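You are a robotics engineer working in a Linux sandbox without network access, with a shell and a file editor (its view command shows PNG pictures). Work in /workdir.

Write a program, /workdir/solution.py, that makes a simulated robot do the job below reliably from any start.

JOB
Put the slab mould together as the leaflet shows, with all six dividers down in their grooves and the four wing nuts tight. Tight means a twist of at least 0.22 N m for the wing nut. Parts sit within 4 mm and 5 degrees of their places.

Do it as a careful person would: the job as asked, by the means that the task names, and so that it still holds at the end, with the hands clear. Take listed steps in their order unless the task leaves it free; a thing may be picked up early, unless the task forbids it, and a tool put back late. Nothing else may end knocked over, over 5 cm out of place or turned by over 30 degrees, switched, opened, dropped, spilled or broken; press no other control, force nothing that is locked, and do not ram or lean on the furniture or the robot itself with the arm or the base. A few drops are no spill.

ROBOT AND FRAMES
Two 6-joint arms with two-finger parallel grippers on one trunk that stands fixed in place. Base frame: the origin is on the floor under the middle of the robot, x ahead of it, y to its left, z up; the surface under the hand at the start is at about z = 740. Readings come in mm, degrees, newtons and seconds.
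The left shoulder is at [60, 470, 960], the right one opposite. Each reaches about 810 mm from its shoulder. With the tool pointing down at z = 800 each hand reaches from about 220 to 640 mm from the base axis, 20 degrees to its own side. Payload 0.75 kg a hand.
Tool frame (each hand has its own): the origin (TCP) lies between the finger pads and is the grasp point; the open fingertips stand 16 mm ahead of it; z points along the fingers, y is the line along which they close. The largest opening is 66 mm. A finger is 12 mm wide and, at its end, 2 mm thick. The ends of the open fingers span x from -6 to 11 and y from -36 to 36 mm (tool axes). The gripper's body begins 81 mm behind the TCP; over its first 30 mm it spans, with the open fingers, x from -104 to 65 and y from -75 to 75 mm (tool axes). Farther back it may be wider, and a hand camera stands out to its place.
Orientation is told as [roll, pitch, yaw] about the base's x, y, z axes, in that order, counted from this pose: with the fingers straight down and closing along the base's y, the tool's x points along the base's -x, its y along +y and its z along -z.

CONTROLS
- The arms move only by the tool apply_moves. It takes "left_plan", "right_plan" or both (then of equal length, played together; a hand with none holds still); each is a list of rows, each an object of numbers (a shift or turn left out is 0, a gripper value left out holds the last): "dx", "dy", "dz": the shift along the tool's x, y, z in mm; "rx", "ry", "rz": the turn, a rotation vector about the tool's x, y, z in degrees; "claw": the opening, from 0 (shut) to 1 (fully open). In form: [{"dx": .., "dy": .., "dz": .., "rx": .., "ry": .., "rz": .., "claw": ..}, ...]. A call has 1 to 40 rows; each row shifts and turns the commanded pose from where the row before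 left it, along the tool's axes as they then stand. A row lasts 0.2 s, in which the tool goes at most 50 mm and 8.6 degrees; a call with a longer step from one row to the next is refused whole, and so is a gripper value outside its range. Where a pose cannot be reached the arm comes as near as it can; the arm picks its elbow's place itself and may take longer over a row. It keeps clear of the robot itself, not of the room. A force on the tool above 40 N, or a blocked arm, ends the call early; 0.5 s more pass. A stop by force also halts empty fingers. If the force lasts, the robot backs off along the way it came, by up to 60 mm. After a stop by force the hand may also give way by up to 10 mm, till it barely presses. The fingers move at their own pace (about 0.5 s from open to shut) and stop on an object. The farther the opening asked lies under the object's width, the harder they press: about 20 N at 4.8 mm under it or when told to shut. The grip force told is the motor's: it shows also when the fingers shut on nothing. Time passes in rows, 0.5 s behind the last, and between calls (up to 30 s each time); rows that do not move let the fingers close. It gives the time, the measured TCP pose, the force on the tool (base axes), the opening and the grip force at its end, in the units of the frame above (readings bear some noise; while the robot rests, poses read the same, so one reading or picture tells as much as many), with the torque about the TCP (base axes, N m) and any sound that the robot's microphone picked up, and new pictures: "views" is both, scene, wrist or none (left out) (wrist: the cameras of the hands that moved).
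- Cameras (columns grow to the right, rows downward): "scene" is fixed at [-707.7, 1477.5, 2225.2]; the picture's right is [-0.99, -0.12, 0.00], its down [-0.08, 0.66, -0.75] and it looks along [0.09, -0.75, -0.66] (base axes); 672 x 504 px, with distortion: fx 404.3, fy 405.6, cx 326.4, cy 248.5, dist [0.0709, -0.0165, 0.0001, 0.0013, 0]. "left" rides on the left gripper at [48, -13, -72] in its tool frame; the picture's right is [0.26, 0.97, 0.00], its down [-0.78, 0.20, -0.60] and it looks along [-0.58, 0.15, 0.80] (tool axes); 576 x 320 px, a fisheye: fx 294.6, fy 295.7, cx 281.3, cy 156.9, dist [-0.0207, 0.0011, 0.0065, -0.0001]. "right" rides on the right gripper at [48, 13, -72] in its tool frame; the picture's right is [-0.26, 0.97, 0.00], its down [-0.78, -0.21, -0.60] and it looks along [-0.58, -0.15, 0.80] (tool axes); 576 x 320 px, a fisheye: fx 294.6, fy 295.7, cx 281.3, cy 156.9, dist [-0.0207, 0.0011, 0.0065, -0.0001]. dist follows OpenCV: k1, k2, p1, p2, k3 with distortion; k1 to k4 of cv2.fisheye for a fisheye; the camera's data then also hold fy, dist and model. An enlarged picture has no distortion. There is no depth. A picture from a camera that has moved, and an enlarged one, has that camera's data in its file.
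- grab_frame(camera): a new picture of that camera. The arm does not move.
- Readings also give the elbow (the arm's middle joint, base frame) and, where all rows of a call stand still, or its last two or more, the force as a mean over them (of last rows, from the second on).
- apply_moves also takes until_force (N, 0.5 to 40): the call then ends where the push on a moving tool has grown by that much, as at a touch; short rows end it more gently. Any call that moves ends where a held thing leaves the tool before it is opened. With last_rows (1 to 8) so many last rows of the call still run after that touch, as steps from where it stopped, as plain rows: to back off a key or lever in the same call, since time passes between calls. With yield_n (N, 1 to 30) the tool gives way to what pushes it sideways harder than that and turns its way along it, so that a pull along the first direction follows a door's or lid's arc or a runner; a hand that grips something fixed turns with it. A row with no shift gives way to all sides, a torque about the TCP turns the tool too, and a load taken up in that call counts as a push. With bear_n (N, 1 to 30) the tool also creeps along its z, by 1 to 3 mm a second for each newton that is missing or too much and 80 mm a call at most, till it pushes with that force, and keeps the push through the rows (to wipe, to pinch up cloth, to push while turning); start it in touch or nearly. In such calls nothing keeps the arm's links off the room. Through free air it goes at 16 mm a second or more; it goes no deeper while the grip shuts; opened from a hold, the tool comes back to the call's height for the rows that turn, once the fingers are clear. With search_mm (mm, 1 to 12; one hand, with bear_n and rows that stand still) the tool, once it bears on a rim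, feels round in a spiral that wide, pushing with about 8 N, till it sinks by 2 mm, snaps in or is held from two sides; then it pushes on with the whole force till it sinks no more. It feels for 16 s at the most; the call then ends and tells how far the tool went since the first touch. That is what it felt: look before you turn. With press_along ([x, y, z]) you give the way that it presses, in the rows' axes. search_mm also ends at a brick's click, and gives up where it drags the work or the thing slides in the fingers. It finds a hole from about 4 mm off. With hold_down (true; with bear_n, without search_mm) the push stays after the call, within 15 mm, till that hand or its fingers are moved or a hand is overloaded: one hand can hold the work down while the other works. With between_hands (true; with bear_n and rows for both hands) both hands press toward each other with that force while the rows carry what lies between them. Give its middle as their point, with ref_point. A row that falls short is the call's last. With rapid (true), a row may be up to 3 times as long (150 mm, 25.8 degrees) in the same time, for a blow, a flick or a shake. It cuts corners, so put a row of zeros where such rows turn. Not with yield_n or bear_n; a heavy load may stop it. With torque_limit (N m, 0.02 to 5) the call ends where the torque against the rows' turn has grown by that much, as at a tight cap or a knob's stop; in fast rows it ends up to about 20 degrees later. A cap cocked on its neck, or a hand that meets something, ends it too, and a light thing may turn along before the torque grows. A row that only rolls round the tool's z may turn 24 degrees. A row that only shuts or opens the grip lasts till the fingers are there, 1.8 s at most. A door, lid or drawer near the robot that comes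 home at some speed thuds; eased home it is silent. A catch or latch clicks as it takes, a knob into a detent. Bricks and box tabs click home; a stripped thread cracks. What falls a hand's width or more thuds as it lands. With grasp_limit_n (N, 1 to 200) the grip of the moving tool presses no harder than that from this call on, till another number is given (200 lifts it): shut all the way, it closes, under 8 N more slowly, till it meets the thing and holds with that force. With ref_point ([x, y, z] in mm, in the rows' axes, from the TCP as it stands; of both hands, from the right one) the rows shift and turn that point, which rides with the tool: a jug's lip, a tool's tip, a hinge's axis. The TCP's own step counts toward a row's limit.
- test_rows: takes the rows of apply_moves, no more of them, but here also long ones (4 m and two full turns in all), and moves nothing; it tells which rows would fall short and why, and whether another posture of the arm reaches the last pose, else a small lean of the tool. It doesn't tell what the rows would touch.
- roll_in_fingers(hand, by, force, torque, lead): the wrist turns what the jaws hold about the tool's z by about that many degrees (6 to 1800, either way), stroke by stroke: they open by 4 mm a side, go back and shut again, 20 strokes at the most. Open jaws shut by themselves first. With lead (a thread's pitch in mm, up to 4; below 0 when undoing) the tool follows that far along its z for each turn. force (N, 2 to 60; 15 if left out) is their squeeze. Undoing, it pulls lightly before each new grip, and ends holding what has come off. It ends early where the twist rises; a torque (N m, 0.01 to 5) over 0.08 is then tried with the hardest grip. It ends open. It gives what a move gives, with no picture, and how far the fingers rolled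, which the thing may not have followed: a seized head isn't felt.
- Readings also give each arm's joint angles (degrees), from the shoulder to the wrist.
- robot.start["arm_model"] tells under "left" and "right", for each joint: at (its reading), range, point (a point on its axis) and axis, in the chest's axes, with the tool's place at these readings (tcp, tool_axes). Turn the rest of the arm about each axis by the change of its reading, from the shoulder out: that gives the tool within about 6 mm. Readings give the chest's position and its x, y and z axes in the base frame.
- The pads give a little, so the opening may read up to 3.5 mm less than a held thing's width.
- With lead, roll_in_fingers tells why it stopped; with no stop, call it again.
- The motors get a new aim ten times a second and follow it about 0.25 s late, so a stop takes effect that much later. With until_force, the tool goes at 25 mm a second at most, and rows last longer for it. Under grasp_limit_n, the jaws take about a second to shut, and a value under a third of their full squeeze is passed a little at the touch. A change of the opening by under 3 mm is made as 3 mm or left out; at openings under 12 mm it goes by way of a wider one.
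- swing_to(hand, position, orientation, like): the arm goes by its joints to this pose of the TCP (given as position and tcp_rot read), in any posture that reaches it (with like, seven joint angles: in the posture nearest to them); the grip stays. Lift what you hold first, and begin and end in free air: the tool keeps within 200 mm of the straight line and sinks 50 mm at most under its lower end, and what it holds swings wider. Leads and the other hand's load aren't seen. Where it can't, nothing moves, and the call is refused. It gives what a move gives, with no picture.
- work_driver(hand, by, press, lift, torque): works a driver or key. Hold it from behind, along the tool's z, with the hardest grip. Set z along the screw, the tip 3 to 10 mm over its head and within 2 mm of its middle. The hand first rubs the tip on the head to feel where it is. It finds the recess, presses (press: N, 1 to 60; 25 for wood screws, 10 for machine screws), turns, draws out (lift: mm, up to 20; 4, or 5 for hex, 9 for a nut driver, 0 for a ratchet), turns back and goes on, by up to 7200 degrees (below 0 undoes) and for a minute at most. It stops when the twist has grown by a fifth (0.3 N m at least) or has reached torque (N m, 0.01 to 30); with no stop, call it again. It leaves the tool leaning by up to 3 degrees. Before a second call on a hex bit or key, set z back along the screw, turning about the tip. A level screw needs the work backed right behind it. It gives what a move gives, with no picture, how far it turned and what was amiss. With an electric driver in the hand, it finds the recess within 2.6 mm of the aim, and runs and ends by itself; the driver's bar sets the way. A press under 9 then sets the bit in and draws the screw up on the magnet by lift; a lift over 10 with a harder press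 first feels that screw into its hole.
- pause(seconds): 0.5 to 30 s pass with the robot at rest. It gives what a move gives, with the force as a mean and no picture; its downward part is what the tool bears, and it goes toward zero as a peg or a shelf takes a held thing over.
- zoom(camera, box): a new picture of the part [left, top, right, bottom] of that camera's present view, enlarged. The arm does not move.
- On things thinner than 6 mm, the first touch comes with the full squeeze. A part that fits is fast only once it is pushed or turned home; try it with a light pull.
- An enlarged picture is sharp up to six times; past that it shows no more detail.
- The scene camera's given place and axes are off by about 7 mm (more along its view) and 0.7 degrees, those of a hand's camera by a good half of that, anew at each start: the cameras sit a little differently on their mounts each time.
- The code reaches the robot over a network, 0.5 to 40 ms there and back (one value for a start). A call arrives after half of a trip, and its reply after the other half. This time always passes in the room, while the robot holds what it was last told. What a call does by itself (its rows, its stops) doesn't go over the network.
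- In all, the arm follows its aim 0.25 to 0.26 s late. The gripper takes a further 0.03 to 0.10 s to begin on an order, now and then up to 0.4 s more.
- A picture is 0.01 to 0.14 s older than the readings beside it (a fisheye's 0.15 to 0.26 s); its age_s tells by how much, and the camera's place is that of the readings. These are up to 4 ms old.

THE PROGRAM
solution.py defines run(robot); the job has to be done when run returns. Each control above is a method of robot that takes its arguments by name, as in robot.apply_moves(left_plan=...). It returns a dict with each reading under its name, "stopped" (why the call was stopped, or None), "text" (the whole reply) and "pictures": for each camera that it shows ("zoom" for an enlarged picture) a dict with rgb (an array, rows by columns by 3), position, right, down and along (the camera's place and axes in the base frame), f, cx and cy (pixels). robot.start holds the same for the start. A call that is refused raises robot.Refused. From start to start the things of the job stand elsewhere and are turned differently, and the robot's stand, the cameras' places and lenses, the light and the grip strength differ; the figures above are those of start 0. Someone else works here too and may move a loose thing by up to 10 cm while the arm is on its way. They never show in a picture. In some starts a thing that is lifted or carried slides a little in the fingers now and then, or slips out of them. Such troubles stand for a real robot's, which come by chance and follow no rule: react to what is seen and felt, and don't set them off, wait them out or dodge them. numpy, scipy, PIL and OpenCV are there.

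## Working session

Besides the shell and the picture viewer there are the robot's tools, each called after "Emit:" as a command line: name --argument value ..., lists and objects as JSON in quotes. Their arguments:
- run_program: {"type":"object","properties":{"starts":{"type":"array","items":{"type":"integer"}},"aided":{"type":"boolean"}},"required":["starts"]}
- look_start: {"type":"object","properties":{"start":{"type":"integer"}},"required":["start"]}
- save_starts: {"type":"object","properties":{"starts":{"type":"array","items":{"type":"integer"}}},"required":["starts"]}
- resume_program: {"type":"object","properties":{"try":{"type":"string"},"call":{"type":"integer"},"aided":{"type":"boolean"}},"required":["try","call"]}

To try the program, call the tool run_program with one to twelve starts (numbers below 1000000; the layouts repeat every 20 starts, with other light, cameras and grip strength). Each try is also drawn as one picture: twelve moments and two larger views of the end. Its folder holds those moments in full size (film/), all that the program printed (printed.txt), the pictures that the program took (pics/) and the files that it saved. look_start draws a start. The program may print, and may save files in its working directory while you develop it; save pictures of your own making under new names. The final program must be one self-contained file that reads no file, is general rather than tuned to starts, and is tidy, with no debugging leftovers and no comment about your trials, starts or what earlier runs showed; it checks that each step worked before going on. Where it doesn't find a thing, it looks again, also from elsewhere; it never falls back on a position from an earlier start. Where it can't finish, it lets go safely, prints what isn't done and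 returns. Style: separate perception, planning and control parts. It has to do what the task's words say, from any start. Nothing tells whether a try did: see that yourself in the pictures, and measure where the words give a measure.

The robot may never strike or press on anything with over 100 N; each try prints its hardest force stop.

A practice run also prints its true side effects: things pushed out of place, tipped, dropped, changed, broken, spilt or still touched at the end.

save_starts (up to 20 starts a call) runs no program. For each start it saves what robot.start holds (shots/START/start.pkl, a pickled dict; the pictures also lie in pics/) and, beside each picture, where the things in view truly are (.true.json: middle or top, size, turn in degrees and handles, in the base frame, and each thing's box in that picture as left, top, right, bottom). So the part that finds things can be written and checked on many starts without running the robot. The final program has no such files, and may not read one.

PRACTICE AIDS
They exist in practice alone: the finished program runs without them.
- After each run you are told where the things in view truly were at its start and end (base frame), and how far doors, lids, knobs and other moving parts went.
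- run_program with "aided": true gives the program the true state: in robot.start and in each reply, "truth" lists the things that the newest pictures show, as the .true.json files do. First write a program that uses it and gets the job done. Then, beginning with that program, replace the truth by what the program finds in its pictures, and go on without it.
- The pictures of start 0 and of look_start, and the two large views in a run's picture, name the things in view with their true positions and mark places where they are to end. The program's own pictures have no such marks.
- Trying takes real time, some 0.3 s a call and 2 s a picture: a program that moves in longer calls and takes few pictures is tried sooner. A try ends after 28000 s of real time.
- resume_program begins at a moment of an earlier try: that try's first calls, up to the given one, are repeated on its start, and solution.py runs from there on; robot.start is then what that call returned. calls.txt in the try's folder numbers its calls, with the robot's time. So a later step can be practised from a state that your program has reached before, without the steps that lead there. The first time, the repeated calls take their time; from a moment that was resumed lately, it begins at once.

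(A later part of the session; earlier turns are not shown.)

```bash
cd /workdir; cat src/r_nuts.py; cat src/l_nuts.py
```

```text
# ----------------------------------------------------------------------------
# Control: taking, righting and screwing down nuts
# ----------------------------------------------------------------------------

STUD_RISE = STUD_TOP - MOULD_TOP
TWIST_SEATED, TWIST_TIGHT = 0.16, 0.48
SWING_OPENING, LOWEST_GRIP = 62.0, 21.5


def spot_nut(hands, hand, name, spot):
    """Search for a nut around a point, and enter it in the belief. True if there is one."""
    belief = hands.belief
    if name in belief.bodies:
        belief.forget(name)
    fit = find_nut(belief, hands.close_up(hand, spot, 45), spot, name)
    if fit is not None:
        fit.commit(belief)
    return fit is not None


def sight_nut(hands, hand, name, spread, least=0.5):
    """Measure a nut that may have moved a little. True if it shows."""
    belief = hands.belief
    belief.loosen(name, spread, NUT_MIDDLE)
    fit = Fit(belief, [hands.close_up(hand, middle_of(belief, name), 38)])
    if showing(fit, [name])[1] > least:
        fit.commit()
        return True
    return False


def nut_is_there(hands, name):
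    """Go and see whether a nut still shows where it was."""
    point = middle_of(hands.belief, name)
    hand = hands.nearer(point)
    hands.see(hands.view_of(hand, point, 250))
    return sight_nut(hands, hand, name, (1, 1, 0.2, 0.5, 0.5, 3))


def inspect_nut(hands, name):
    """Look closely at a fallen nut from two sides, as one view leaves its height and roll in doubt."""
    belief = hands.belief
    hand = hands.nearer(middle_of(belief, name))
    for swerve, spread in ((-55, (2.5, 2.5, 2.5, 5, 5, 8)), (55, np.full(6, 0.2))):
        point = middle_of(belief, name)
        hands.see(hands.view_of(hand, point, 215, swerve, SLANT))
        if not sight_nut(hands, hand, name, spread) and not spot_nut(hands, hand, name, point):
            raise Moved(name)


def take_nut(hands, hand, name, hold, grip):
    belief = hands.belief
    opening, least, most, middle = NUT_HOLDS[hold]
    spread = np.array((0.8, 0.8, 0.1, 0, 0, 2) if hold == "hub" else (0.6, 0.6, 0.6, 1.5, 1.5, 3))
    hands.travel({hand: raised(belief.pose(name) @ grip, 45)}, {hand: opening})
    hands.look(hand)
    if not sight_nut(hands, hand, name, spread):
        spot_nut(hands, hand, name, middle_of(belief, name))
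        raise Moved(name)
    belief.failed_grips.append(belief.pose(name) @ grip)
    hands.approach(hand, belief.pose(name) @ grip, 1.0)
    sight_nut(hands, hand, name, spread / 2, 0.4)
    hands.settle(hand, belief.pose(name) @ grip, 1.0, upright=0.9)
    if not least < hands.grip(hand, 0) < most:
        belief.forget(name)
        if belief.gap[hand] > 1.5:
            hands.go(hand, shift(z=1) @ belief.pose(hand), claw=opening, rest=4)
        raise Trouble(f"the {hand} hand did not get hold of the {name}")
    belief.failed_grips.pop()
    local = inv(belief.pose(hand)) @ belief.pose(name)
    local = shift(y=-apply(local, middle)[1]) @ local
    belief.put(name, "nut", hand, local @ rot_z(180 * (local[0, 0] > 0)), np.zeros(6))
    hands.withdraw(hand, 30, speed=10)
    check_held_nut(hands, hand, name, (0.7, 0.3, 0.4, 1.5, 1.5, 3) if hold == "hub" else (1.2, 1.2, 1.5, 4, 4, 5))


def check_held_nut(hands, hand, name, spread):
    if not (sight_nut(hands, hand, name, spread) or sight_nut(hands, hand, name, (2, 2, 2, 10, 10, 10))):
        raise Trouble(f"the {name} has slipped in the {hand} hand")


def set_nut_down(hands, hand, name, place):
    """Put a held nut down in the pose that place() gives, and see how it has come to rest."""
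    belief = hands.belief

    def target(rise):
        return shift(z=rise) @ place() @ inv(belief.bodies[name].local)

    hands.travel({hand: target(30)})
    hands.look(hand)
    check_held_nut(hands, hand, name, (0.5, 0.5, 0.4, 2, 2, 2))
    hands.go(hand, target(4), speed=12)
    hands.settle(hand, target(3), 1.0)
    hands.go(hand, target(-1.2), speed=4, touching=True)
    spot = middle_of(belief, name)
    belief.forget(name)
    hands.grip(hand, max(belief.gap[hand] + 14, 36))
    hands.withdraw(hand, 45, speed=10)
    if not spot_nut(hands, hand, name, spot):
        raise Trouble(f"the {name} did not stay where it was put")


def roll_rows(angle, step):
    count = int(abs(angle) / step) + 1
    return [{"rz": float(angle / count)}] * count


class Screwing:
    """Sets a nut on a stud and runs it down. Turns are headings counted from straight ahead of the shoulder."""

    FIRST_TURN, LAST_TURN = 155.0, -85.0
    AIMS = np.r_[np.zeros((2, 2)), circle(0, 0, 1.4, 6)[[2, 5, 3, 0, 4, 1]]]

    def __init__(self, hands, hand, name, stud):
        self.hands, self.belief, self.hand, self.name, self.stud = hands, hands.belief, hand, name, stud
        self.ahead = bearing(self.belief.arms[hand].shoulder, self.foot())

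    def foot(self):
        """Where the stud comes out of the wall."""
        return apply(self.belief.pose("base"), (*self.stud, MOULD_TOP))

    def turn(self):
        return wrap(yaw_of(self.belief.pose(self.hand) @ TOOL_DOWN) - self.ahead)

    def offset(self):
        """Where the nut is, counted from its place on the wall."""
        return self.belief.pose(self.name)[:3, 3] - self.foot()

    def at(self, height, turn, aside=(0, 0)):
        """The hand's pose with the nut that it holds this high over the wall."""
        local = self.belief.bodies[self.name].local
        return planar(*self.foot() + (*aside, height), self.ahead + turn + yaw_of(TOOL_DOWN @ local)) @ inv(local)

    def check(self, slip):
        nudge_mould(self.belief)
        self.hands.look(self.hand)
        check_held_nut(self.hands, self.hand, self.name, np.multiply(slip, (1, 0.2, 0.7, 1, 3, 3)))

    def feel(self, aim, width):
        """Rub the nut lightly on the stud's end, steering it to an aim by the readings, till it sinks."""
        aside, height = aim, STUD_RISE + 2.5
        for _ in range(6):
            poses = []
            for k in range(12):
                height = max(height - 0.5, STUD_RISE - 5)
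                shiver = width * (k < 11) * np.array([np.sin(k * np.pi / 2), np.sin(k * np.pi / 2.7)])
                poses.append(self.at(height, self.FIRST_TURN, aside + shiver))
            self.hands.shiver(self.hand, poses)
            if self.offset()[2] < STUD_RISE - 2.5:
                self.hands.go(self.hand, self.at(STUD_RISE - 8, self.FIRST_TURN), speed=2, touching=True)
                return
            if self.offset()[2] < STUD_RISE + 3:
                aside = np.clip(aside + 0.8 * (aim - self.offset()[:2]), -5, 5)

    def start(self):
        """Put the held nut on the stud and give it its first turn under a light push."""
        hands, hand = self.hands, self.hand
        hands.travel({hand: self.at(STUD_RISE + 20, self.FIRST_TURN)})
        self.check(0.6)
        for attempt, aim in enumerate(self.AIMS):
            hands.go(hand, self.at(STUD_RISE + 5, self.FIRST_TURN, aim), speed=8)
            self.check(0.2)
            hands.settle(hand, self.at(STUD_RISE + 3, self.FIRST_TURN, aim), 0.7, upright=1.2)
            self.feel(aim, min(1.0 + 0.4 * attempt, 2.0))
            self.check(0.8)
            if self.offset()[2] < STUD_RISE - 3 and norm(self.offset()[:2]) < 5:
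                break
            hands.withdraw(hand, STUD_RISE + 8 - self.offset()[2], speed=6)
        else:
            raise Trouble(f"the {self.name} does not go onto its stud")
        height = self.offset()[2]
        turns = np.linspace(self.FIRST_TURN, self.LAST_TURN, 4)[1:]
        hands.go(hand, *(self.at(height - 2.5, turn) for turn in turns), touching=True)
        self.rest_on_stud(height - 0.5, 1.0)
        hands.go(hand, self.belief.pose(hand), touching=True, rest=0)

    def rest_on_stud(self, height, doubt):
        """Enter the nut as sitting on the stud, its wings across the fingers."""
        local = planar(*self.stud, MOULD_TOP + height, self.ahead + self.turn() - yaw_of(self.belief.pose("base")))
        self.belief.put(self.name, "nut", "base", local, (0.15, 0.15, doubt, 0.3, 0.3, 7))

    def sight(self):
        """Measure the mould, and how the nut stands on its stud."""
        hands, belief, fits = self.hands, self.belief, []
        nudge_mould(belief, 5.0)
        hands.look(self.hand)
        nudge_mould(belief)
        belief.loosen(self.name, (0, 0, 0.5, 0, 0, 9))
        view = hands.close_up(self.hand, middle_of(belief, self.name), 38)
        for turn in (0, 20, -20, 45, -45, 70, -70, 90):
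            twin = belief.copy()
            twin.bodies[self.name].local = twin.bodies[self.name].local @ rot_z(turn)
            fits.append(Fit(twin, [view]))
            if showing(fits[-1], [self.name])[1] > 0.65:
                break
        fit = max(fits, key=lambda fit: showing(fit, [self.name])[1])
        if showing(fit, [self.name])[1] < 0.4:
            raise Trouble(f"the {self.name} does not show on its stud")
        fit.commit(belief)

    def poised(self, turn):
        """The hand's pose for a grip on the hub, with the fingertips well clear of the wall."""
        rise = max(self.offset()[2] + HUB_GRIP_Z, LOWEST_GRIP)
        return tool_pose(self.foot() + rise * UP, self.ahead + turn)

    def wing_turn(self):
        """The turn, far back, at which the fingers stand beside the wings."""
        return wrap(yaw_of(self.belief.pose(self.name)) - self.ahead - 50, 180) + 50

    def regrip(self, looking):
        """Open, line up over the stud, go back and shut on the hub again. True if it is held."""
        hands, hand = self.hands, self.hand
        hands.grip(hand, SWING_OPENING, 2)
        hands.rebase(hand)
        if looking or norm(hands.miss(hand, self.poised(self.turn()))[:2]) > 2.5:
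            self.sight()
        hands.settle(hand, self.poised(self.turn()), 1.3, upright=1.3)
        hands.roll(hand, roll_rows(self.turn() - self.wing_turn(), 23) + [{"rz": 0.0}, {"claw": 0.0}])
        return -3.5 < self.belief.gap[hand] - 2 * HUB_RADIUS < 1.0

    def twist(self):
        return self.hands.reply[self.hand + "_wrist_torque"][2]

    def stroke(self):
        """Turn forward as far as the wrist goes. True if the nut resists."""
        angle = self.turn() - self.LAST_TURN
        free = self.hands.roll(self.hand, roll_rows(angle, 19), torque_limit=TWIST_SEATED)
        self.rest_on_stud(max(self.offset()[2] - angle / 360, 0), 0.6)
        return not free or self.twist() > 2 * TWIST_SEATED

    def tighten(self):
        """Turn on in small steps. True once the twist is surely enough."""
        twists = [0.0]
        while len(twists) < 13 and min(twists[-2:]) < TWIST_TIGHT:
            self.hands.roll(self.hand, [{"rz": 4.0}] + [{"rz": 0.0}] * 3)
            twists.append(self.twist())
        self.rest_on_stud(self.offset()[2], 1.0)
        return min(twists[-2:]) >= TWIST_TIGHT and self.belief.gap[self.hand] > HUB_HEIGHT

    def run_down(self):
        """Turn the nut that sits on the stud till it is tight on the wall."""
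        hands, hand, misses = self.hands, self.hand, 0
        if norm(hands.miss(hand, self.poised(0))[:3]) > 15:
            hands.travel({hand: shift(z=45) @ self.poised(0)}, {hand: SWING_OPENING})
            self.sight()
            hands.approach(hand, self.poised(0))
        for count in range(36):
            if not self.regrip(count % 4 == 0 or misses > 0):
                misses += 1
                if misses > 3:
                    raise Trouble(f"the {hand} hand does not get hold of the {self.name}")
                continue
            misses = 0
            if self.stroke() and self.tighten():
                break
        else:
            raise Trouble(f"the {self.name} does not get tight")
        hands.grip(hand, SWING_OPENING, 2)
        hands.withdraw(hand, 30)
        self.sight()
        if self.offset()[2] > 2.5:
            raise Trouble(f"the {self.name} is tight above the wall")
# ----------------------------------------------------------------------------
# Planning: grips on nuts and places to set them down
# ----------------------------------------------------------------------------

# The ways to hold a nut: the opening before, the least and the largest gap after, the point between the pads.
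NUT_HOLDS = {
    "hub": (38.0, 13.5, 18.0, np.array([0.0, 0.0, 6.0])),
    "tips": (54.0, 35.5, 41.0, np.array([0.0, 0.0, 16.0])),
    "wing": (38.0, 16.5, 25.0, np.array([15.0, 0.0, 13.5])),
}
HUB_GRIP_Z = 17.5
TOPPLING_TILT, RIGHTING_LEAN, SHIFTING_COST = 24, 34, 60


def nut_access(belief, room, hand, T, hold):
    return floor_access(belief, room, hand, T, NUT_HOLDS[hold][0])


def hub_grip(heading):
    """The tool's pose in the nut's frame, with the fingers on the hub beside the wings."""
    return tool_pose((0, 0, HUB_GRIP_Z), heading) @ shift(x=-1)


def hub_grips():
    """Grips (strain, pose in the nut's frame) on an upright nut."""
    for heading, skew, rise in itertools.product((0, 180), (0, -12, 12), (0, 2, 4)):
        yield 0.5 * abs(skew) + 3 * rise, shift(z=rise) @ hub_grip(heading + skew)


def pinch(T, point, across, lean, depth):
    """A grip on a point of a nut at T that closes along a line in the world, and leans about it from the steepest."""
    ahead = unit(across[2] * across - UP)
    tool = shift(*apply(T, point))
    tool[:3, :3] = np.c_[np.cross(across, ahead), across, ahead]
    return inv(T) @ tool @ rot_y(lean) @ shift(-PAD[0], 0, -depth)


def tip_grips(T, leans, shares=(1, 0.5, 0), depths=range(3, 14)):
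    """Grips across the wing tips of a nut; on a fallen one they lean towards its top."""
    tips = NUT_HOLDS["tips"][3] + np.outer((-1, 1), (WING_SPAN / 2, 0, 0))
    for side, lean, share, depth in itertools.product((-1, 1), leans, shares, depths):
        across = unit(side * T[:3, 0] * (1, 1, share))
        topward = np.copysign(1, np.cross(T[:3, 2], across)[2])
        grip = pinch(T, NUT_HOLDS["tips"][3], across, lean * topward, depth)
        shallow = max(apply(inv(grip), tips)[:, 2].max() - 10, 0)
        if shallow < 4.5:
            yield shallow ** 2 + 0.3 * angle_between(across, side * T[:3, 0]), grip


def wing_grips(T):
    """Grips on the lower and the upper edge of one wing of a fallen nut."""
    for wing, side, lean, depth in itertools.product((-1, 1), (-1, 1), range(-24, 25, 8), range(7, 14, 2)):
        yield (0.2 * abs(lean) + 0.4 * (depth - 7) ** 2,
               pinch(T, NUT_HOLDS["wing"][3] * (wing, 1, 1), side * T[:3, 2], lean, depth))


def free_spots(belief, hand, name):
    """Spots (cost, point) on a holder's floor that have room for a nut, the best first."""
    room, shoulder = Room(belief, [name]), belief.arms[hand].shoulder
    holder = "wall holder" if hand == "left" else "divider holder"
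    grid = (np.linspace(26 - half, half - 26, int(half / 5)) for half in MESHES[holder].high[:2])
    rated, spots = [], []
    for x, y in itertools.product(*grid):
        spot, width = apply(belief.pose(holder), (x, y, HOLDER_FLOOR)), 0
        while width < 54 and room.clearance(np.c_[circle(*spot[:2], width, 14), np.full(14, spot[2] + 9)]) > 6:
            width += 9
        if width > 18:
            rated.append((0.5 * (54 - width) + 0.04 * abs(norm((spot - shoulder)[:2]) - 370), spot))
    for cost, spot in sorted(rated, key=lambda option: option[0]):
        if all(norm(spot - other) > 24 for _, other in spots):
            spots.append((cost, spot))
    return spots[:12]


def plan_release(belief, hand, name, hold, grip, spots):
    """The cost of letting go of a fallen nut, and the nut's pose for it.

    It is so nearly upright that it falls on its foot; failing that, it lies the way that suits the next grip.
    """
    room, best, options = Room(belief, [name]), (np.inf, None), []
    fingers = hand_points(NUT_HOLDS[hold][2])
    points = np.r_[NUT_POINTS, apply(grip, fingers[fingers[:, 2] > -20])]
    for lean in range(-44, 45, 4):
        turned = tool_pose((0, 0, 0), 0, lean) @ inv(grip)
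        tilt, roll = tilt_of(turned), abs(np.arcsin(turned[2, 0])) / RAD
        turned = shift(*-apply(turned, NUT_MIDDLE / 2)[:2], -apply(turned, points)[:, 2].min()) @ turned
        if tilt <= TOPPLING_TILT:
            options.append((0.3 * tilt + 0.02 * tilt ** 2, turned))
        elif abs(tilt - 90) < 15 and roll < 26:
            options.append((SHIFTING_COST + 0.5 * roll + 0.5 * abs(tilt - 90), turned))
    for strain, turned in sorted(options, key=lambda option: option[0]):
        for (cost, spot), heading in itertools.product(spots, range(0, 360, 20)):
            T, cost = planar(*spot, heading) @ turned, cost + strain
            if cost < best[0] - 2:
                cost += nut_access(belief, room, hand, T @ grip, hold)
            if cost < best[0] - 2 and strain >= SHIFTING_COST:
                cost += min(20, *(nut_access(belief, room, hand, shift(z=1) @ T @ next_grip, "tips")
                                  for _, next_grip in tip_grips(T, [RIGHTING_LEAN], [1], [12])))
            if cost < best[0] - 2:
                best = (cost, T)
    return best


def best_nut_grip(belief, name, hand, hold, grips):
    """The cheapest (cost, grip) of these grips on a nut."""
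    room, T = Room(belief, [name]), belief.pose(name)
    if belief.arms[hand].stretch(tool_pose(T[:3, 3], 0)) > STRETCH_LIMIT + 100:
        return np.inf, None
    return cheapest((strain + nut_access(belief, room, hand, T @ grip, hold), grip) for strain, grip in grips)


def plan_righting(belief, name, hand):
    """The best way (cost, hold, grip) to take a nut so that it can be stood up in a free spot, or else shifted."""
    T, spots, best = belief.pose(name), free_spots(belief, hand, name), (np.inf, None, None)
    ways = [("tips", tip_grips(T, range(-24, 25, 8)))]
    if tilt_of(T) > 45:
        ways = [*(("tips", tip_grips(T, leans)) for leans in ((44, 40), (36, 32), (28, 24))),
                ("wing", wing_grips(T)), ("tips", tip_grips(T, range(-16, 17, 8)))]
    for hold, grips in ways:
        cost, grip = best_nut_grip(belief, name, hand, hold, grips)
        if cost + SHIFTING_COST * (hold == "wing") < best[0]:
            best = cheapest([best, (cost + plan_release(belief, hand, name, hold, grip, spots)[0], hold, grip)])
    return best


def plan_staging(belief, name):
    """A pose on top of a side wall at which one hand can leave a nut for the other."""
    base, room = belief.pose("base"), Room(belief, [name])

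    def cost(T):
        return sum(min(nut_access(belief, room, hand, T @ hub_grip(heading), "hub")
                       + 0.01 * belief.arms[hand].stretch(T @ hub_grip(heading)) for heading in (0, 180))
                   for hand in HANDS)

    places = [base @ shift(u, side * (STUD_V + 1), MOULD_TOP) for u in range(-92, 93, 23) for side in (-1, 1)]
    best = min(places, key=cost)
    return best if cost(best) < np.inf else None


def screwing_hand(belief, stud):
    """The hand that stands better over a stud."""
    point = apply(belief.pose("base"), (*stud, STUD_TOP + HUB_GRIP_Z))

    def comfort(hand):
        T = tool_pose(point, bearing(belief.arms[hand].shoulder, point))
        return min(ease(belief, hand, T), 30 if hand == "left" else 25)

    return max(HANDS, key=comfort)
```

```bash
cd /workdir; cat src/n_hands.py; cat /tmp/cal2.py; cat /tmp/cal3.py
```

```text
# ----------------------------------------------------------------------------
# Control: looking, travelling and settling
# ----------------------------------------------------------------------------

BEARING_FORCE = 8.0


class Hands(Driver):
    """The driver with eyes."""

    def __init__(self, robot, belief):
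        super().__init__(robot, belief)
        self.lens = {hand: View(robot.start["pictures"][hand], hand) for hand in HANDS}
        for hand in HANDS:
            self.anchor(hand)

    def play(self, *rows, **how):
        """Move, and make sure that the hands still hold their parts."""
        done = super().play(*rows, **how)
        for hand in HANDS:
            name = self.load_of(hand)
            if name and self.belief.gap[hand] < 0.35 * THICKNESS.get(self.belief.bodies[name].kind, HUB_HEIGHT):
                self.belief.forget(name)
                raise Dropped(name)
        return done

    def view(self, hand):
        return View(self.robot.grab_frame(camera=hand)["pictures"][hand], hand)

    def close_up(self, hand, point, radius):
        """An enlarged view of what lies within a radius of a point."""
        lens = self.lens[hand]
        local = apply(inv(self.belief.pose(lens.camera)), point)
        half = np.clip(radius * lens.focal[0] / norm(local), 48, lens.size[1] / 2 - 1)
        centre = np.clip(lens.project(local), half, lens.size - 1 - half)
        box = [float(x) for x in (*(centre - half), *(centre + half))]
        return View(self.robot.zoom(camera=hand, box=box)["pictures"]["zoom"], hand)

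    def see(self, *views, only=None):
        """Update the belief from views, unless they show that the base or a holder has been moved."""
        boards = [name for name in SLOTS if name in self.belief.visible() and only in (None, name)]
        sought = only and [name for root in (only, *HANDS) for name in family(self.belief, root)]
        fit = Fit(self.belief, views, sought)
        if any(amiss(fit, board) for board in boards):
            for board in boards:
                self.belief.loosen(board, (6, 6, 0, 0, 0, 2))
            fit = Fit(self.belief, views, sought)
        for board in boards:
            if amiss(fit, board):
                raise Moved(board)
        fit.commit()
        return fit

    def look(self, hand):
        return self.see(self.view(hand))

    def load_of(self, hand):
        """The name of the part that a hand holds, or None."""
        return next((name for name in self.belief.children(hand) if self.belief.bodies[name].kind in LOOSE), None)

    def load_points(self, hand, pitch):
        """Points on what a hand holds, in the tool's frame."""
        body = self.belief.bodies.get(self.load_of(hand))
        return np.zeros((0, 3)) if body is None else apply(body.local, body_points(body.mesh, pitch))

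    def crosses(self, hand, path):
        """Whether a path comes too near the other arm."""
        other, load = OTHER[hand], self.load_points(hand, 50)
        there = arm_balls(self.belief, other, self.goal[other], self.load_points(other, 50))
        gaps = [balls_apart(arm_balls(self.belief, hand, q, load), there) for q in path]
        return min(gaps) < min(10, gaps[0] - 10)

    def travel(self, targets, claws=None, wary=True):
        """Take hands over everything on the table to new poses. A nut stays low: it would bounce far if it fell."""
        gentle = any(self.load_of(hand) for hand in targets)
        floor = Room(self.belief).tops.max() + (24 if gentle else 16)
        paths = {}
        for hand, T in targets.items():
            if ease(self.belief, hand, T) < -5:
                raise Trouble(f"a place is out of the {hand} hand's reach")
            points = np.r_[hand_points(self.belief.gap[hand]), self.load_points(hand, 16)]
            way = (self.belief, hand, self.goal[hand], T, points)
            path = low_route(*way) if self.load_of(hand) in nuts_of(self.belief) else None
            paths[hand] = route(*way, floor) if path is None else path
            if wary and len(targets) == 1 and self.crosses(hand, paths[hand]):
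                self.park(OTHER[hand])
        if not self.move(paths, speed=28.0 if gentle else 36.0, claws=claws):
            raise Trouble("an arm was stopped on its way")
        for hand in self.adrift & set(targets):
            if self.belief.pose(hand)[2, 3] > floor + 60:
                self.anchor(hand)

    def park(self, *hands):
        targets = {hand: tool_pose((290, self.belief.arms[hand].shoulder[1], 980), 0) for hand in hands}
        targets = {hand: T for hand, T in targets.items() if norm((T - self.belief.pose(hand))[:3, 3]) > 30}
        if targets:
            self.travel(targets, {hand: MAX_GAP for hand in targets if not self.load_of(hand)}, wary=False)

    def nearer(self, point):
        return min(HANDS, key=lambda hand: norm(self.belief.arms[hand].shoulder - point))

    def view_of(self, hand, point, distance, swerve=0, leans=STEEP):
        """Go to look at a point from a distance, heading this far off the line from the shoulder."""
        ahead = bearing(self.belief.arms[hand].shoulder, point)
        T = viewpoint(self.belief, hand, point, itertools.product(
            ahead + swerve * np.array((1, 0.6, 0.3, 0)), (leans, STEEP, FLAT), (distance, min(distance, 270))))
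        self.travel({hand: T}, None if self.load_of(hand) else {hand: MAX_GAP})
        return self.view(hand)

    def attend(self, hand, point):
        """Bring the idle hand to where it watches the other one's work at a point."""
        inward = -np.sign(self.belief.arms[hand].shoulder[1])
        T = viewpoint(self.belief, hand, point, [(inward * heading, leans, distance)
                                                 for leans in ((16, 22, 10, 28, 34), FLAT)
                                                 for heading in (68, 60, 76) for distance in (430, 490)])
        if norm((T - self.belief.pose(hand))[:3, 3]) > 55 or self.belief.gap[hand] < MAX_GAP - 5:
            self.travel({hand: T}, {hand: MAX_GAP})
            self.look(hand)

    def miss(self, hand, T):
        """The shift and turn, in world axes, that would take the hand to a pose."""
        now = self.belief.pose(hand)
        return np.r_[(T - now)[:3, 3], now[:3, :3] @ to_vector(inv(now) @ T)[3:]]

    def bears(self, hand):
        """Whether a hand at rest presses on something under it."""
        return self.reply[hand + "_ft_force"][2] > BEARING_FORCE

    def settle(self, hand, T, within=1.0, tries=4, upright=1.5):
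        """Nudge the hand till it reads as being at a pose. upright: the slack in height.

        Where it meets something, it stays just above that. Gives how much too high it stays.
        """
        stayed = 0.0
        for attempt in range(tries + 1):
            miss = self.miss(hand, shift(z=stayed) @ T)
            there = norm(miss[:2]) < within and abs(miss[2]) < upright and norm(miss[3:]) < 0.6 * within
            if self.bears(hand):
                stayed += max(-miss[2], 0) + 0.8
            elif there or attempt == tries:
                break
            self.go(hand, shift(z=stayed) @ T, rest=1)
        return stayed

    def approach(self, hand, T, within=1.2, rise=26.0):
        """Come down to a pose among other things, lining up this high above it first."""
        above = raised(T, rise)
        self.go(hand, above, rest=1)
        self.settle(hand, above, 2.0, upright=5)
        if self.go(hand, T, speed=14, touching=True, rest=1) and self.lag(hand)[2] < 13:
            self.rebase(hand)
            if self.settle(hand, T, within) < 4.5 and self.miss(hand, T)[2] > -4.5:
                return
        self.go(hand, above, speed=14)
        raise Trouble(f"the {hand} hand met something on its way down")

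    def retreat(self, hand):
        """Lift a hand, with the part that it holds, out from among the things.

        An empty one opens first, and backs away from a part in the other hand.
        """
        if not self.load_of(hand) and 1.5 < self.belief.gap[hand] < 22:
            self.grip(hand, self.belief.gap[hand] + 14)
        beside = apply(inv(self.belief.pose(hand)) @ self.belief.pose(OTHER[hand]), self.load_points(OTHER[hand], 16))
        if not self.load_of(hand) and (norm(beside) < 45).any():
            self.go(hand, self.belief.pose(hand) @ shift(z=-HOVER), speed=15)
        points = np.r_[hand_points(self.belief.gap[hand]), self.load_points(hand, 16)]
        rise = Room(self.belief).tops.max() + 16 - apply(self.belief.pose(hand), points)[:, 2].min()
        if rise > 0:
            self.withdraw(hand, rise, speed=10)

    def above(self, hand, rise):
        """The pose straight up from where a hand is, as far as its reach allows."""
        return pulled_in(self.belief.arms[hand], shift(z=rise) @ self.belief.pose(hand))

    def withdraw(self, hand, rise, speed=15.0):
        self.go(hand, self.above(hand, rise), speed=speed)
import sys; sys.path.insert(0,'/workdir/dev')
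from logs import *
data=pickle.load(open('/tmp/cal.pkl','rb'))
rng=np.random.default_rng(1)
S=np.array([2.4,2.45,4.7,.26,.25,.29])
res={}
t0=time.time()
for name,st,pics,final in data[::2]+[d for d in data if '221' in d[0]]*3:
    st=unpack(st); B0=Belief(st)
    for h in HANDS:
        V=[View(st['pictures'][h],h)]+[View({**p,'rgb':cv2.imdecode(p['rgb'],1)},h) for p in pics[h][:2]]
        for rep in range(3):
            M=final[h]@to_pose(rng.normal(size=6)*S*1.4)
            for key,(spread,n,tries) in {'old':((3,3,3,.4,.4,.4),1,60),'sp':((3,3,5.5,.4,.4,.4),1,60),'sp300':((3,3,5.5,.4,.4,.4),1,300),'two':((3,3,5.5,.4,.4,.4),2,60),'two300':((3,3,5.5,.4,.4,.4),2,300)}.items():
                B=B0.copy(); B.put(h+' camera','camera',h,M,spread)
                f=Fit(B,V[:n],[h+' finger+',h+' finger-'],tries); f.commit()
                res.setdefault(key,[]).append((norm((B.bodies[h+' camera'].local-final[h])[:3,3]),min(s for c,s in f.seen.values())))
for k,r in res.items():
    r=np.array(r); print(k,len(r),'bad',(r[:,0]>1.5).sum(),r[r[:,0]>1.5].round(2).tolist(),'median',np.median(r[:,0]).round(2),'share 2%',np.percentile(r[:,1],2).round(2))
print(time.time()-t0)
import sys; sys.path.insert(0,'/workdir/dev')
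from logs import *
data=pickle.load(open('/tmp/cal.pkl','rb'))
rng=np.random.default_rng(1)
S=np.array([2.4,2.45,4.7,.26,.25,.29])
res={}
t0=time.time()
def calib(B,h,V,offs,spread):
    fingers=[h+' finger+',h+' finger-']; fits=[]
    for o in offs:
        twin=B.copy(); twin.put(h+' camera','camera',h,B.bodies[h+' camera'].local@shift(*o),spread)
        fits.append(Fit(twin,V,fingers))
    f=max(fits,key=lambda f:sum(s for c,s in f.seen.values())); f.commit(); B.adopt(f.belief); return f
cube=[(0,0,0),*itertools.product((-3,3),(-3,3),(-7,7))]
cube3=list(itertools.product((0,-4,4),(0,-4,4),(0,-8,8)))
for name,st,pics,final in data[::2]+[d for d in data if '221' in d[0]]*3:
    st=unpack(st); B0=Belief(st)
    for h in HANDS:
        V=[View(st['pictures'][h],h)]+[View({**p,'rgb':cv2.imdecode(p['rgb'],1)},h) for p in pics[h][:2]]
        for rep in range(3):
            M=final[h]@to_pose(rng.normal(size=6)*S*1.4)
            for key,(n,offs) in {'cube1':(1,cube),'cube2':(2,cube)}.items():
                B=B0.copy(); B.put(h+' camera','camera',h,M,np.zeros(6))
                f=calib(B,h,V[:n],offs,(3,3,4,.4,.4,.4))
                e=norm((B.bodies[h+' camera'].local-final[h])[:3,3])
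                res.setdefault(key,[]).append((e,min(s for c,s in f.seen.values())))
                if e>1.5: print(key,name,h,to_vector(inv(final[h])@M).round(1),to_vector(inv(final[h])@B.bodies[h+' camera'].local).round(1),f.seen.values())
for k,r in res.items():
    r=np.array(r); print(k,len(r),'bad',(r[:,0]>1.5).sum(),'median',np.median(r[:,0]).round(2),'share 2%',np.percentile(r[:,1],2).round(2))
print(time.time()-t0)
```

```bash
cd /workdir; cat dev/logs.py; ls runs/037_start315 | head -30; ls runs/036_start315 | head; ls runs/036_start315/pics | head -12; grep -n "FINGER\|finger" src/b_shapes.py src/d_belief.py src/a_common.py
```

```text
import sys; sys.path.insert(0,'/workdir/dev')
from lib import *
def load(run):
    log=pickle.load(open(glob.glob(f'/workdir/runs/{run}*/log.pkl')[0],'rb'))
    return log
def unpack(rep):
    rep=dict(rep); rep['pictures']={k:{**p,'rgb':cv2.imdecode(p['rgb'],1)} for k,p in rep['pictures'].items()}; return rep
def aims(log):
    st=log[0][2]; arms={h:Arm(st,h) for h in HANDS}; aim={h:read_pose(st,h) for h in HANDS}
    for n,(name,kw,rep) in enumerate(log):
        if isinstance(rep,str): continue
        if name=='swing_to':
            h=kw['hand']; aim[h]=read_pose({h+'_position':kw['position'],h+'_tcp_rot':kw['orientation']},h)
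        if name=='apply_moves':
            for h in HANDS:
                if h+'_plan' in kw:
                    tr=[]
                    for r in kw[h+'_plan']:
                        aim[h]=aim[h]@to_pose([r.get(k,0) for k in ROW_KEYS]); tr.append(arms[h].inverse(aim[h]))
                    yield n,h,arms[h],tr,arms[h].read(rep),rep
                    if rep['stopped']: aim[h]=read_pose(rep,h)
def survey(s):
    log=pickle.load(open(f'/workdir/runs/{"012" if s<10 else "013"}_start{s}/log.pkl','rb'))
    th={}
    for n,kw,r in log:
        for t in r.get('truth',[]): th[(t['name'],tuple(t['centre']))]=t
    return unpack(log[0][2]),[(kw['camera'],{**log[i-1][2],**unpack(r)}) for i,(n,kw,r) in enumerate(log) if n=='grab_frame'],list(th.values())
def snaps(s):
    st,P,th=survey(s); out=[]
    for (B,rgb,h),(h,r) in zip(pickle.load(open(f'/tmp/snap{s}.pkl','rb')),P):
        for b in B.bodies.values(): b.mesh=MESHES.get(b.kind)
        out.append((B,View(r['pictures'][h],h)))
    return out,th
def views(run,ck,lo=0,hi=1e9):
    log=load(run); out=[]
    B0=load_belief(pickle.load(open(glob.glob(f'/workdir/runs/{run}*/ck{ck}.pkl')[0],'rb'))[0]); last=log[0][2]
    for i,(n,kw,r) in enumerate(log):
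        if isinstance(r,str): continue
        if 'left_position' in r: last=r
        if n in('grab_frame','zoom') and lo<=i<=hi:
            B=B0.copy(); B.follow(last); p=unpack(r)['pictures']; out.append((i,B,View(p.get('zoom') or p[kw['camera']],kw['camera'])))
    return out
def job_at(path):
    b,H,J,n=pickle.load(open(glob.glob('/workdir/runs/'+path)[0],'rb')); job=Job.__new__(Job); job.vain_searches=job.failures_checked=0; vars(job).update(J); job.belief=load_belief(b); return job
calls.txt
ck1010.pkl
ck1032.pkl
ck1055.pkl
ck1082.pkl
ck1108.pkl
ck1156.pkl
ck134.pkl
ck186.pkl
ck226.pkl
ck258.pkl
ck287.pkl
ck323.pkl
ck375.pkl
ck39.pkl
ck430.pkl
ck45.pkl
ck487.pkl
ck5.pkl
ck644.pkl
ck67.pkl
ck726.pkl
ck744.pkl
ck825.pkl
ck965.pkl
ck969.pkl
ck98.pkl
ck987.pkl
film
film.png
calls.txt
film
film.png
pics
printed.txt
solution.py
000_left.json
000_left.png
000_right.json
000_right.png
000_scene.json
000_scene.png
005_left.json
005_left.png
006_right.json
006_right.png
008_left.json
008_left.png
src/b_shapes.py:189:# Sections of a finger: tool z, x from and to, inner and outer face from the half opening.
src/b_shapes.py:190:FINGER = [(TIP_Z, -1.9, 7.8, 0.0, 1.3), (-27.5, -17.0, 16.9, 4.2, 19.6), (-58.0, -28.0, 33.0, 6.5, 26.0)]
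src/b_shapes.py:197:def finger_mesh(sign):
src/b_shapes.py:198:    rings = [[(x, sign * y, z) for x, y in rectangle((x0, x1), (y0, y1))] for z, x0, x1, y0, y1 in FINGER]
src/b_shapes.py:222:        "finger+": finger_mesh(1),
src/b_shapes.py:223:        "finger-": finger_mesh(-1),
src/d_belief.py:109:            self.joints[hand], self.gap[hand] = q, reply[hand + "_finger_gap"]
src/d_belief.py:110:            for sign, kind in ((1, "finger+"), (-1, "finger-")):
```

```bash
cd /workdir; cat src/d_belief.py; sed -n 1,126p src/a_common.py
```

```text
# ----------------------------------------------------------------------------
# Perception: what is believed about the things and the arms' errors
# ----------------------------------------------------------------------------

OFFSET_SPREAD = np.array([1.5, 1.5, 1.5, 3.0, 2.5, 3.0])
SAG_SPREAD = np.array([1.0, 1.0, 1.5, 1.5])
SLACK_SPREAD = np.array([0.3, 0.3, 0.3, 0.5, 0.5, 0.5])
MOUNT_SPREAD = (3.0, 3.0, 4.0, 0.4, 0.4, 0.4)


class Body:
    """A thing, its pose in its parent's frame (a body, a hand or None) and its rows in the state."""

    def __init__(self, kind, rows):
        self.kind, self.rows = kind, rows
        self.mesh = MESHES.get(kind)
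        self.parent, self.local, self.known = None, np.eye(4), False


class Belief:
    """One Gaussian over the arms' joint errors, the cameras' mounts and all poses."""

    def __init__(self, start):
        self.arms = {hand: Arm(start, hand) for hand in HANDS}
        self.mean, self.cov = np.zeros(0), np.zeros((0, 0))
        self.bodies, self.rows, self.joints, self.gap = {}, {}, {}, {}
        self.front, self.back = 200.0, 1000.0
        self.failed_grips, self.false_alarms = [], []
        for hand in HANDS:
            self.rows[hand] = self._grow(np.r_[OFFSET_SPREAD, SAG_SPREAD, SLACK_SPREAD])
            self.joints[hand] = self.arms[hand].read(start)
            mount = inv(read_pose(start, hand)) @ camera_pose(start["pictures"][hand])
            self.put(hand + " camera", "camera", hand, mount, MOUNT_SPREAD)
            self.put(hand + " palm", "palm", hand, np.eye(4), np.zeros(6))
        self.follow(start)

    def _grow(self, spread):
        rows = len(self.mean) + np.arange(len(spread))
        self.mean = np.r_[self.mean, np.zeros(len(spread))]
        self.cov = np.pad(self.cov, (0, len(spread)))
        self.cov[rows, rows] = np.square(spread)
        return rows

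    def put(self, name, kind, parent, local, spread):
        """Start a body's estimate afresh."""
        if name not in self.bodies:
            self.bodies[name] = Body(kind, self._grow(np.zeros(6)))
        body = self.bodies[name]
        body.parent, body.local, body.known = parent, local, True
        self.cov[body.rows, :] = self.cov[:, body.rows] = 0
        self.cov[body.rows, body.rows] = np.square(spread)

    def put_as_seen(self, name, kind, T, camera, spread):
        """Start the estimate of a thing on a level surface that shares the error of the camera that saw it."""
        self.put(name, kind, None, T, np.zeros(6))
        eye, twist = self.frame(camera)
        ray = (T - eye)[:3, 3]
        moved = twist[:3] + np.cross(twist[3:].T, T[:3, 3]).T
        moved -= np.outer(ray, moved[2] / ray[2])
        change = np.eye(len(self.mean))
        change[self.bodies[name].rows] = np.r_[T[:3, :3].T @ moved, np.outer(T[2, :3], twist[5] / RAD)]
        self.cov = change @ self.cov @ change.T
        self.loosen(name, spread)

    def loosen(self, name, spread, about=(0, 0, 0)):
        """Allow for an unseen motion of the body, in its own axes, that turns it about one of its points."""
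        rows = self.bodies[name].rows
        root = np.linalg.solve(adjoint(np.eye(4)), adjoint(shift(*about))) * spread
        self.cov[np.ix_(rows, rows)] += root @ root.T

    def forget(self, name):
        """Count a body as lost; its pose stays the last one known."""
        self.attach(name, None)
        self.bodies[name].known = False

    def children(self, name):
        return [other for other, body in self.bodies.items() if body.parent == name and body.known]

    def copy(self):
        """A belief of its own, to try an idea on."""
        twin = copy.copy(self)
        twin.mean, twin.cov, twin.joints, twin.gap = self.mean.copy(), self.cov.copy(), {**self.joints}, {**self.gap}
        twin.bodies = {name: copy.copy(body) for name, body in self.bodies.items()}
        return twin

    def adopt(self, twin):
        vars(self).update(vars(twin))

    def attach(self, name, parent):
        """Let the body ride with another parent from now on, where it is."""
        body = self.bodies[name]
        T, twist = self.frame(name)
        above, above_twist = self.frame(parent)
        change = np.eye(len(self.mean))
        change[body.rows] = np.linalg.solve(adjoint(T), twist - above_twist)
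        self.cov = change @ self.cov @ change.T
        body.parent, body.local = parent, inv(above) @ T

    def follow(self, reply):
        """Take new readings: a joint that has moved has a new share of slack."""
        for hand in HANDS:
            q = self.arms[hand].read(reply)
            keep = np.exp(-np.abs(q - self.joints[hand]) / 6.0 - 0.002)
            rows = self.rows[hand][10:]
            self.mean[rows] *= keep
            self.cov[rows, :] *= keep[:, None]
            self.cov[:, rows] *= keep
            self.cov[rows, rows] += (1 - keep ** 2) * SLACK_SPREAD ** 2
            self.joints[hand], self.gap[hand] = q, reply[hand + "_finger_gap"]
            for sign, kind in ((1, "finger+"), (-1, "finger-")):
                self.put(f"{hand} {kind}", kind, hand, shift(y=sign * self.gap[hand] / 2), (0, 0.1, 0, 0, 0, 0))
            frames = self.arms[hand].frames(q)
            self.put(hand + " forearm", "forearm", hand, inv(frames[5]) @ frames[2], np.zeros(6))

    def error_terms(self, hand, q):
        """How the joints' true angles depart from the readings q, per unit of the arm's rows."""
        load = self.arms[hand].load(q)
        sag = np.zeros((6, 4))
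        sag[1:5] = np.diag([0.4 * load[0, 1] + 0.3 * load[1, 1] + 0.5 * load[2, 1],
                            0.4 * load[1, 2] + 0.6 * load[2, 2], 3 * load[2, 3], 3 * load[2, 4]])
        return np.c_[np.eye(6), sag, np.eye(6)]

    def true_joints(self, hand, q):
        return q + self.error_terms(hand, q) @ self.mean[self.rows[hand]]

    def readings_for(self, hand, T):
        """What the joints read when the tool truly has this pose; None beyond reach."""
        true = q = self.arms[hand].inverse(T)
        if true is not None:
            q = 2 * true - self.true_joints(hand, true)
        return q

    def frame(self, name, step=None):
        """World pose of a body or hand, and its twist per unit of each state; step: a trial change."""
        twist = np.zeros((6, len(self.mean)))
        if name is None:
            return np.eye(4), twist
        if name in HANDS:
            rows, q = self.rows[name], self.joints[name]
            terms = self.error_terms(name, q)
            q = q + terms @ (self.mean[rows] + (0 if step is None else step[rows]))
            twist[:, rows] = self.arms[name].twists(q) @ terms
            return self.arms[name].forward(q), twist
        body = self.bodies[name]
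        above, twist = self.frame(body.parent, step)
        T = above @ body.local
        if step is not None:
            T = T @ to_pose(step[body.rows])
        twist[:, body.rows] += adjoint(T)
        return T, twist

    def pose(self, name):
        if name is None:
            return np.eye(4)
        if name in HANDS:
            return self.arms[name].forward(self.true_joints(name, self.joints[name]))
        return self.pose(self.bodies[name].parent) @ self.bodies[name].local

    def commit(self, step, cov):
        self.mean += step
        self.cov = (cov + cov.T) / 2
        for body in self.bodies.values():
            body.local = body.local @ to_pose(step[body.rows])
            self.mean[body.rows] = 0

    def carrier(self, name):
        """The hand that a body rides with, if any."""
        while name is not None and name not in HANDS:
            name = self.bodies[name].parent
        return name

    def visible(self):
        """The bodies with a mesh whose place is known."""
        return [name for name, body in self.bodies.items() if body.known and body.mesh is not None
                and (body.parent not in self.bodies or self.bodies[body.parent].known)]


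"""Assemble the slab mould with two arms.

The file has five parts: geometry (poses, meshes, the arms), perception (a joint
estimate of the things and of the arms' errors, fed by edges in the pictures),
planning (grips, reach, clearance), control (moves and skills) and the job.
Lengths are in mm and angles in degrees throughout.
"""
import copy
import itertools

import cv2
import numpy as np
from scipy import ndimage
from scipy.spatial.transform import Rotation

# ----------------------------------------------------------------------------
# Geometry: poses
# ----------------------------------------------------------------------------

HANDS = ("left", "right")
OTHER = {"left": "right", "right": "left"}
RAD = np.pi / 180
UP = np.array([0.0, 0.0, 1.0])


def shift(x=0.0, y=0.0, z=0.0):
    T = np.eye(4)
    T[:3, 3] = x, y, z
    return T


def _turn(i, j, angle):
    T = np.eye(4)
    T[i, i] = T[j, j] = np.cos(angle * RAD)
    T[j, i] = np.sin(angle * RAD)
    T[i, j] = -T[j, i]
    return T


def rot_x(angle):
    return _turn(1, 2, angle)


def rot_y(angle):
    return _turn(2, 0, angle)


def rot_z(angle):
    return _turn(0, 1, angle)


def inv(T):
    out = np.eye(4)
    out[:3, :3] = T[:3, :3].T
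    out[:3, 3] = -T[:3, :3].T @ T[:3, 3]
    return out


def to_pose(v):
    """The pose for a shift and a rotation vector."""
    T = shift(*v[:3])
    T[:3, :3] = cv2.Rodrigues(np.asarray(v[3:], float) * RAD)[0]
    return T


def to_vector(T):
    return np.r_[T[:3, 3], Rotation.from_matrix(T[:3, :3]).as_rotvec(degrees=True)]


def apply(T, points):
    return np.asarray(points, float) @ T[:3, :3].T + T[:3, 3]


def blend(A, B, share):
    """The pose that lies this share of the way from A to B."""
    return A @ to_pose(to_vector(inv(A) @ B) * share)


def turn_about(point, vector):
    """The rotation by a rotation vector about a point."""
    return shift(*point) @ to_pose(np.r_[0, 0, 0, vector]) @ shift(*-np.asarray(point))


def adjoint(T):
    """Maps a small motion in the frame T to a twist about the world's origin."""
    R, t = T[:3, :3], T[:3, 3]
    A = np.zeros((6, 6))
    A[:3, :3] = R
    A[:3, 3:] = np.cross(t, R.T).T * RAD
    A[3:, 3:] = R * RAD
    return A


def norm(v):
    return np.linalg.norm(v, axis=-1)


def unit(v):
    v = np.asarray(v, float)
    return v / (norm(v)[..., None] + 1e-12)


def wrap(angle, period=360.0):
    return (angle + period / 2) % period - period / 2


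def yaw_of(T):
    return np.arctan2(T[1, 0], T[0, 0]) / RAD


def bearing(start, end):
    return np.arctan2(end[1] - start[1], end[0] - start[0]) / RAD


def angle_between(a, b):
    return np.arccos(np.clip(unit(a) @ unit(b), -1, 1)) / RAD


def tilt_of(T):
    return angle_between(T[:3, 2], UP)


def planar(x, y, z, yaw):
    return shift(x, y, z) @ rot_z(yaw)
```

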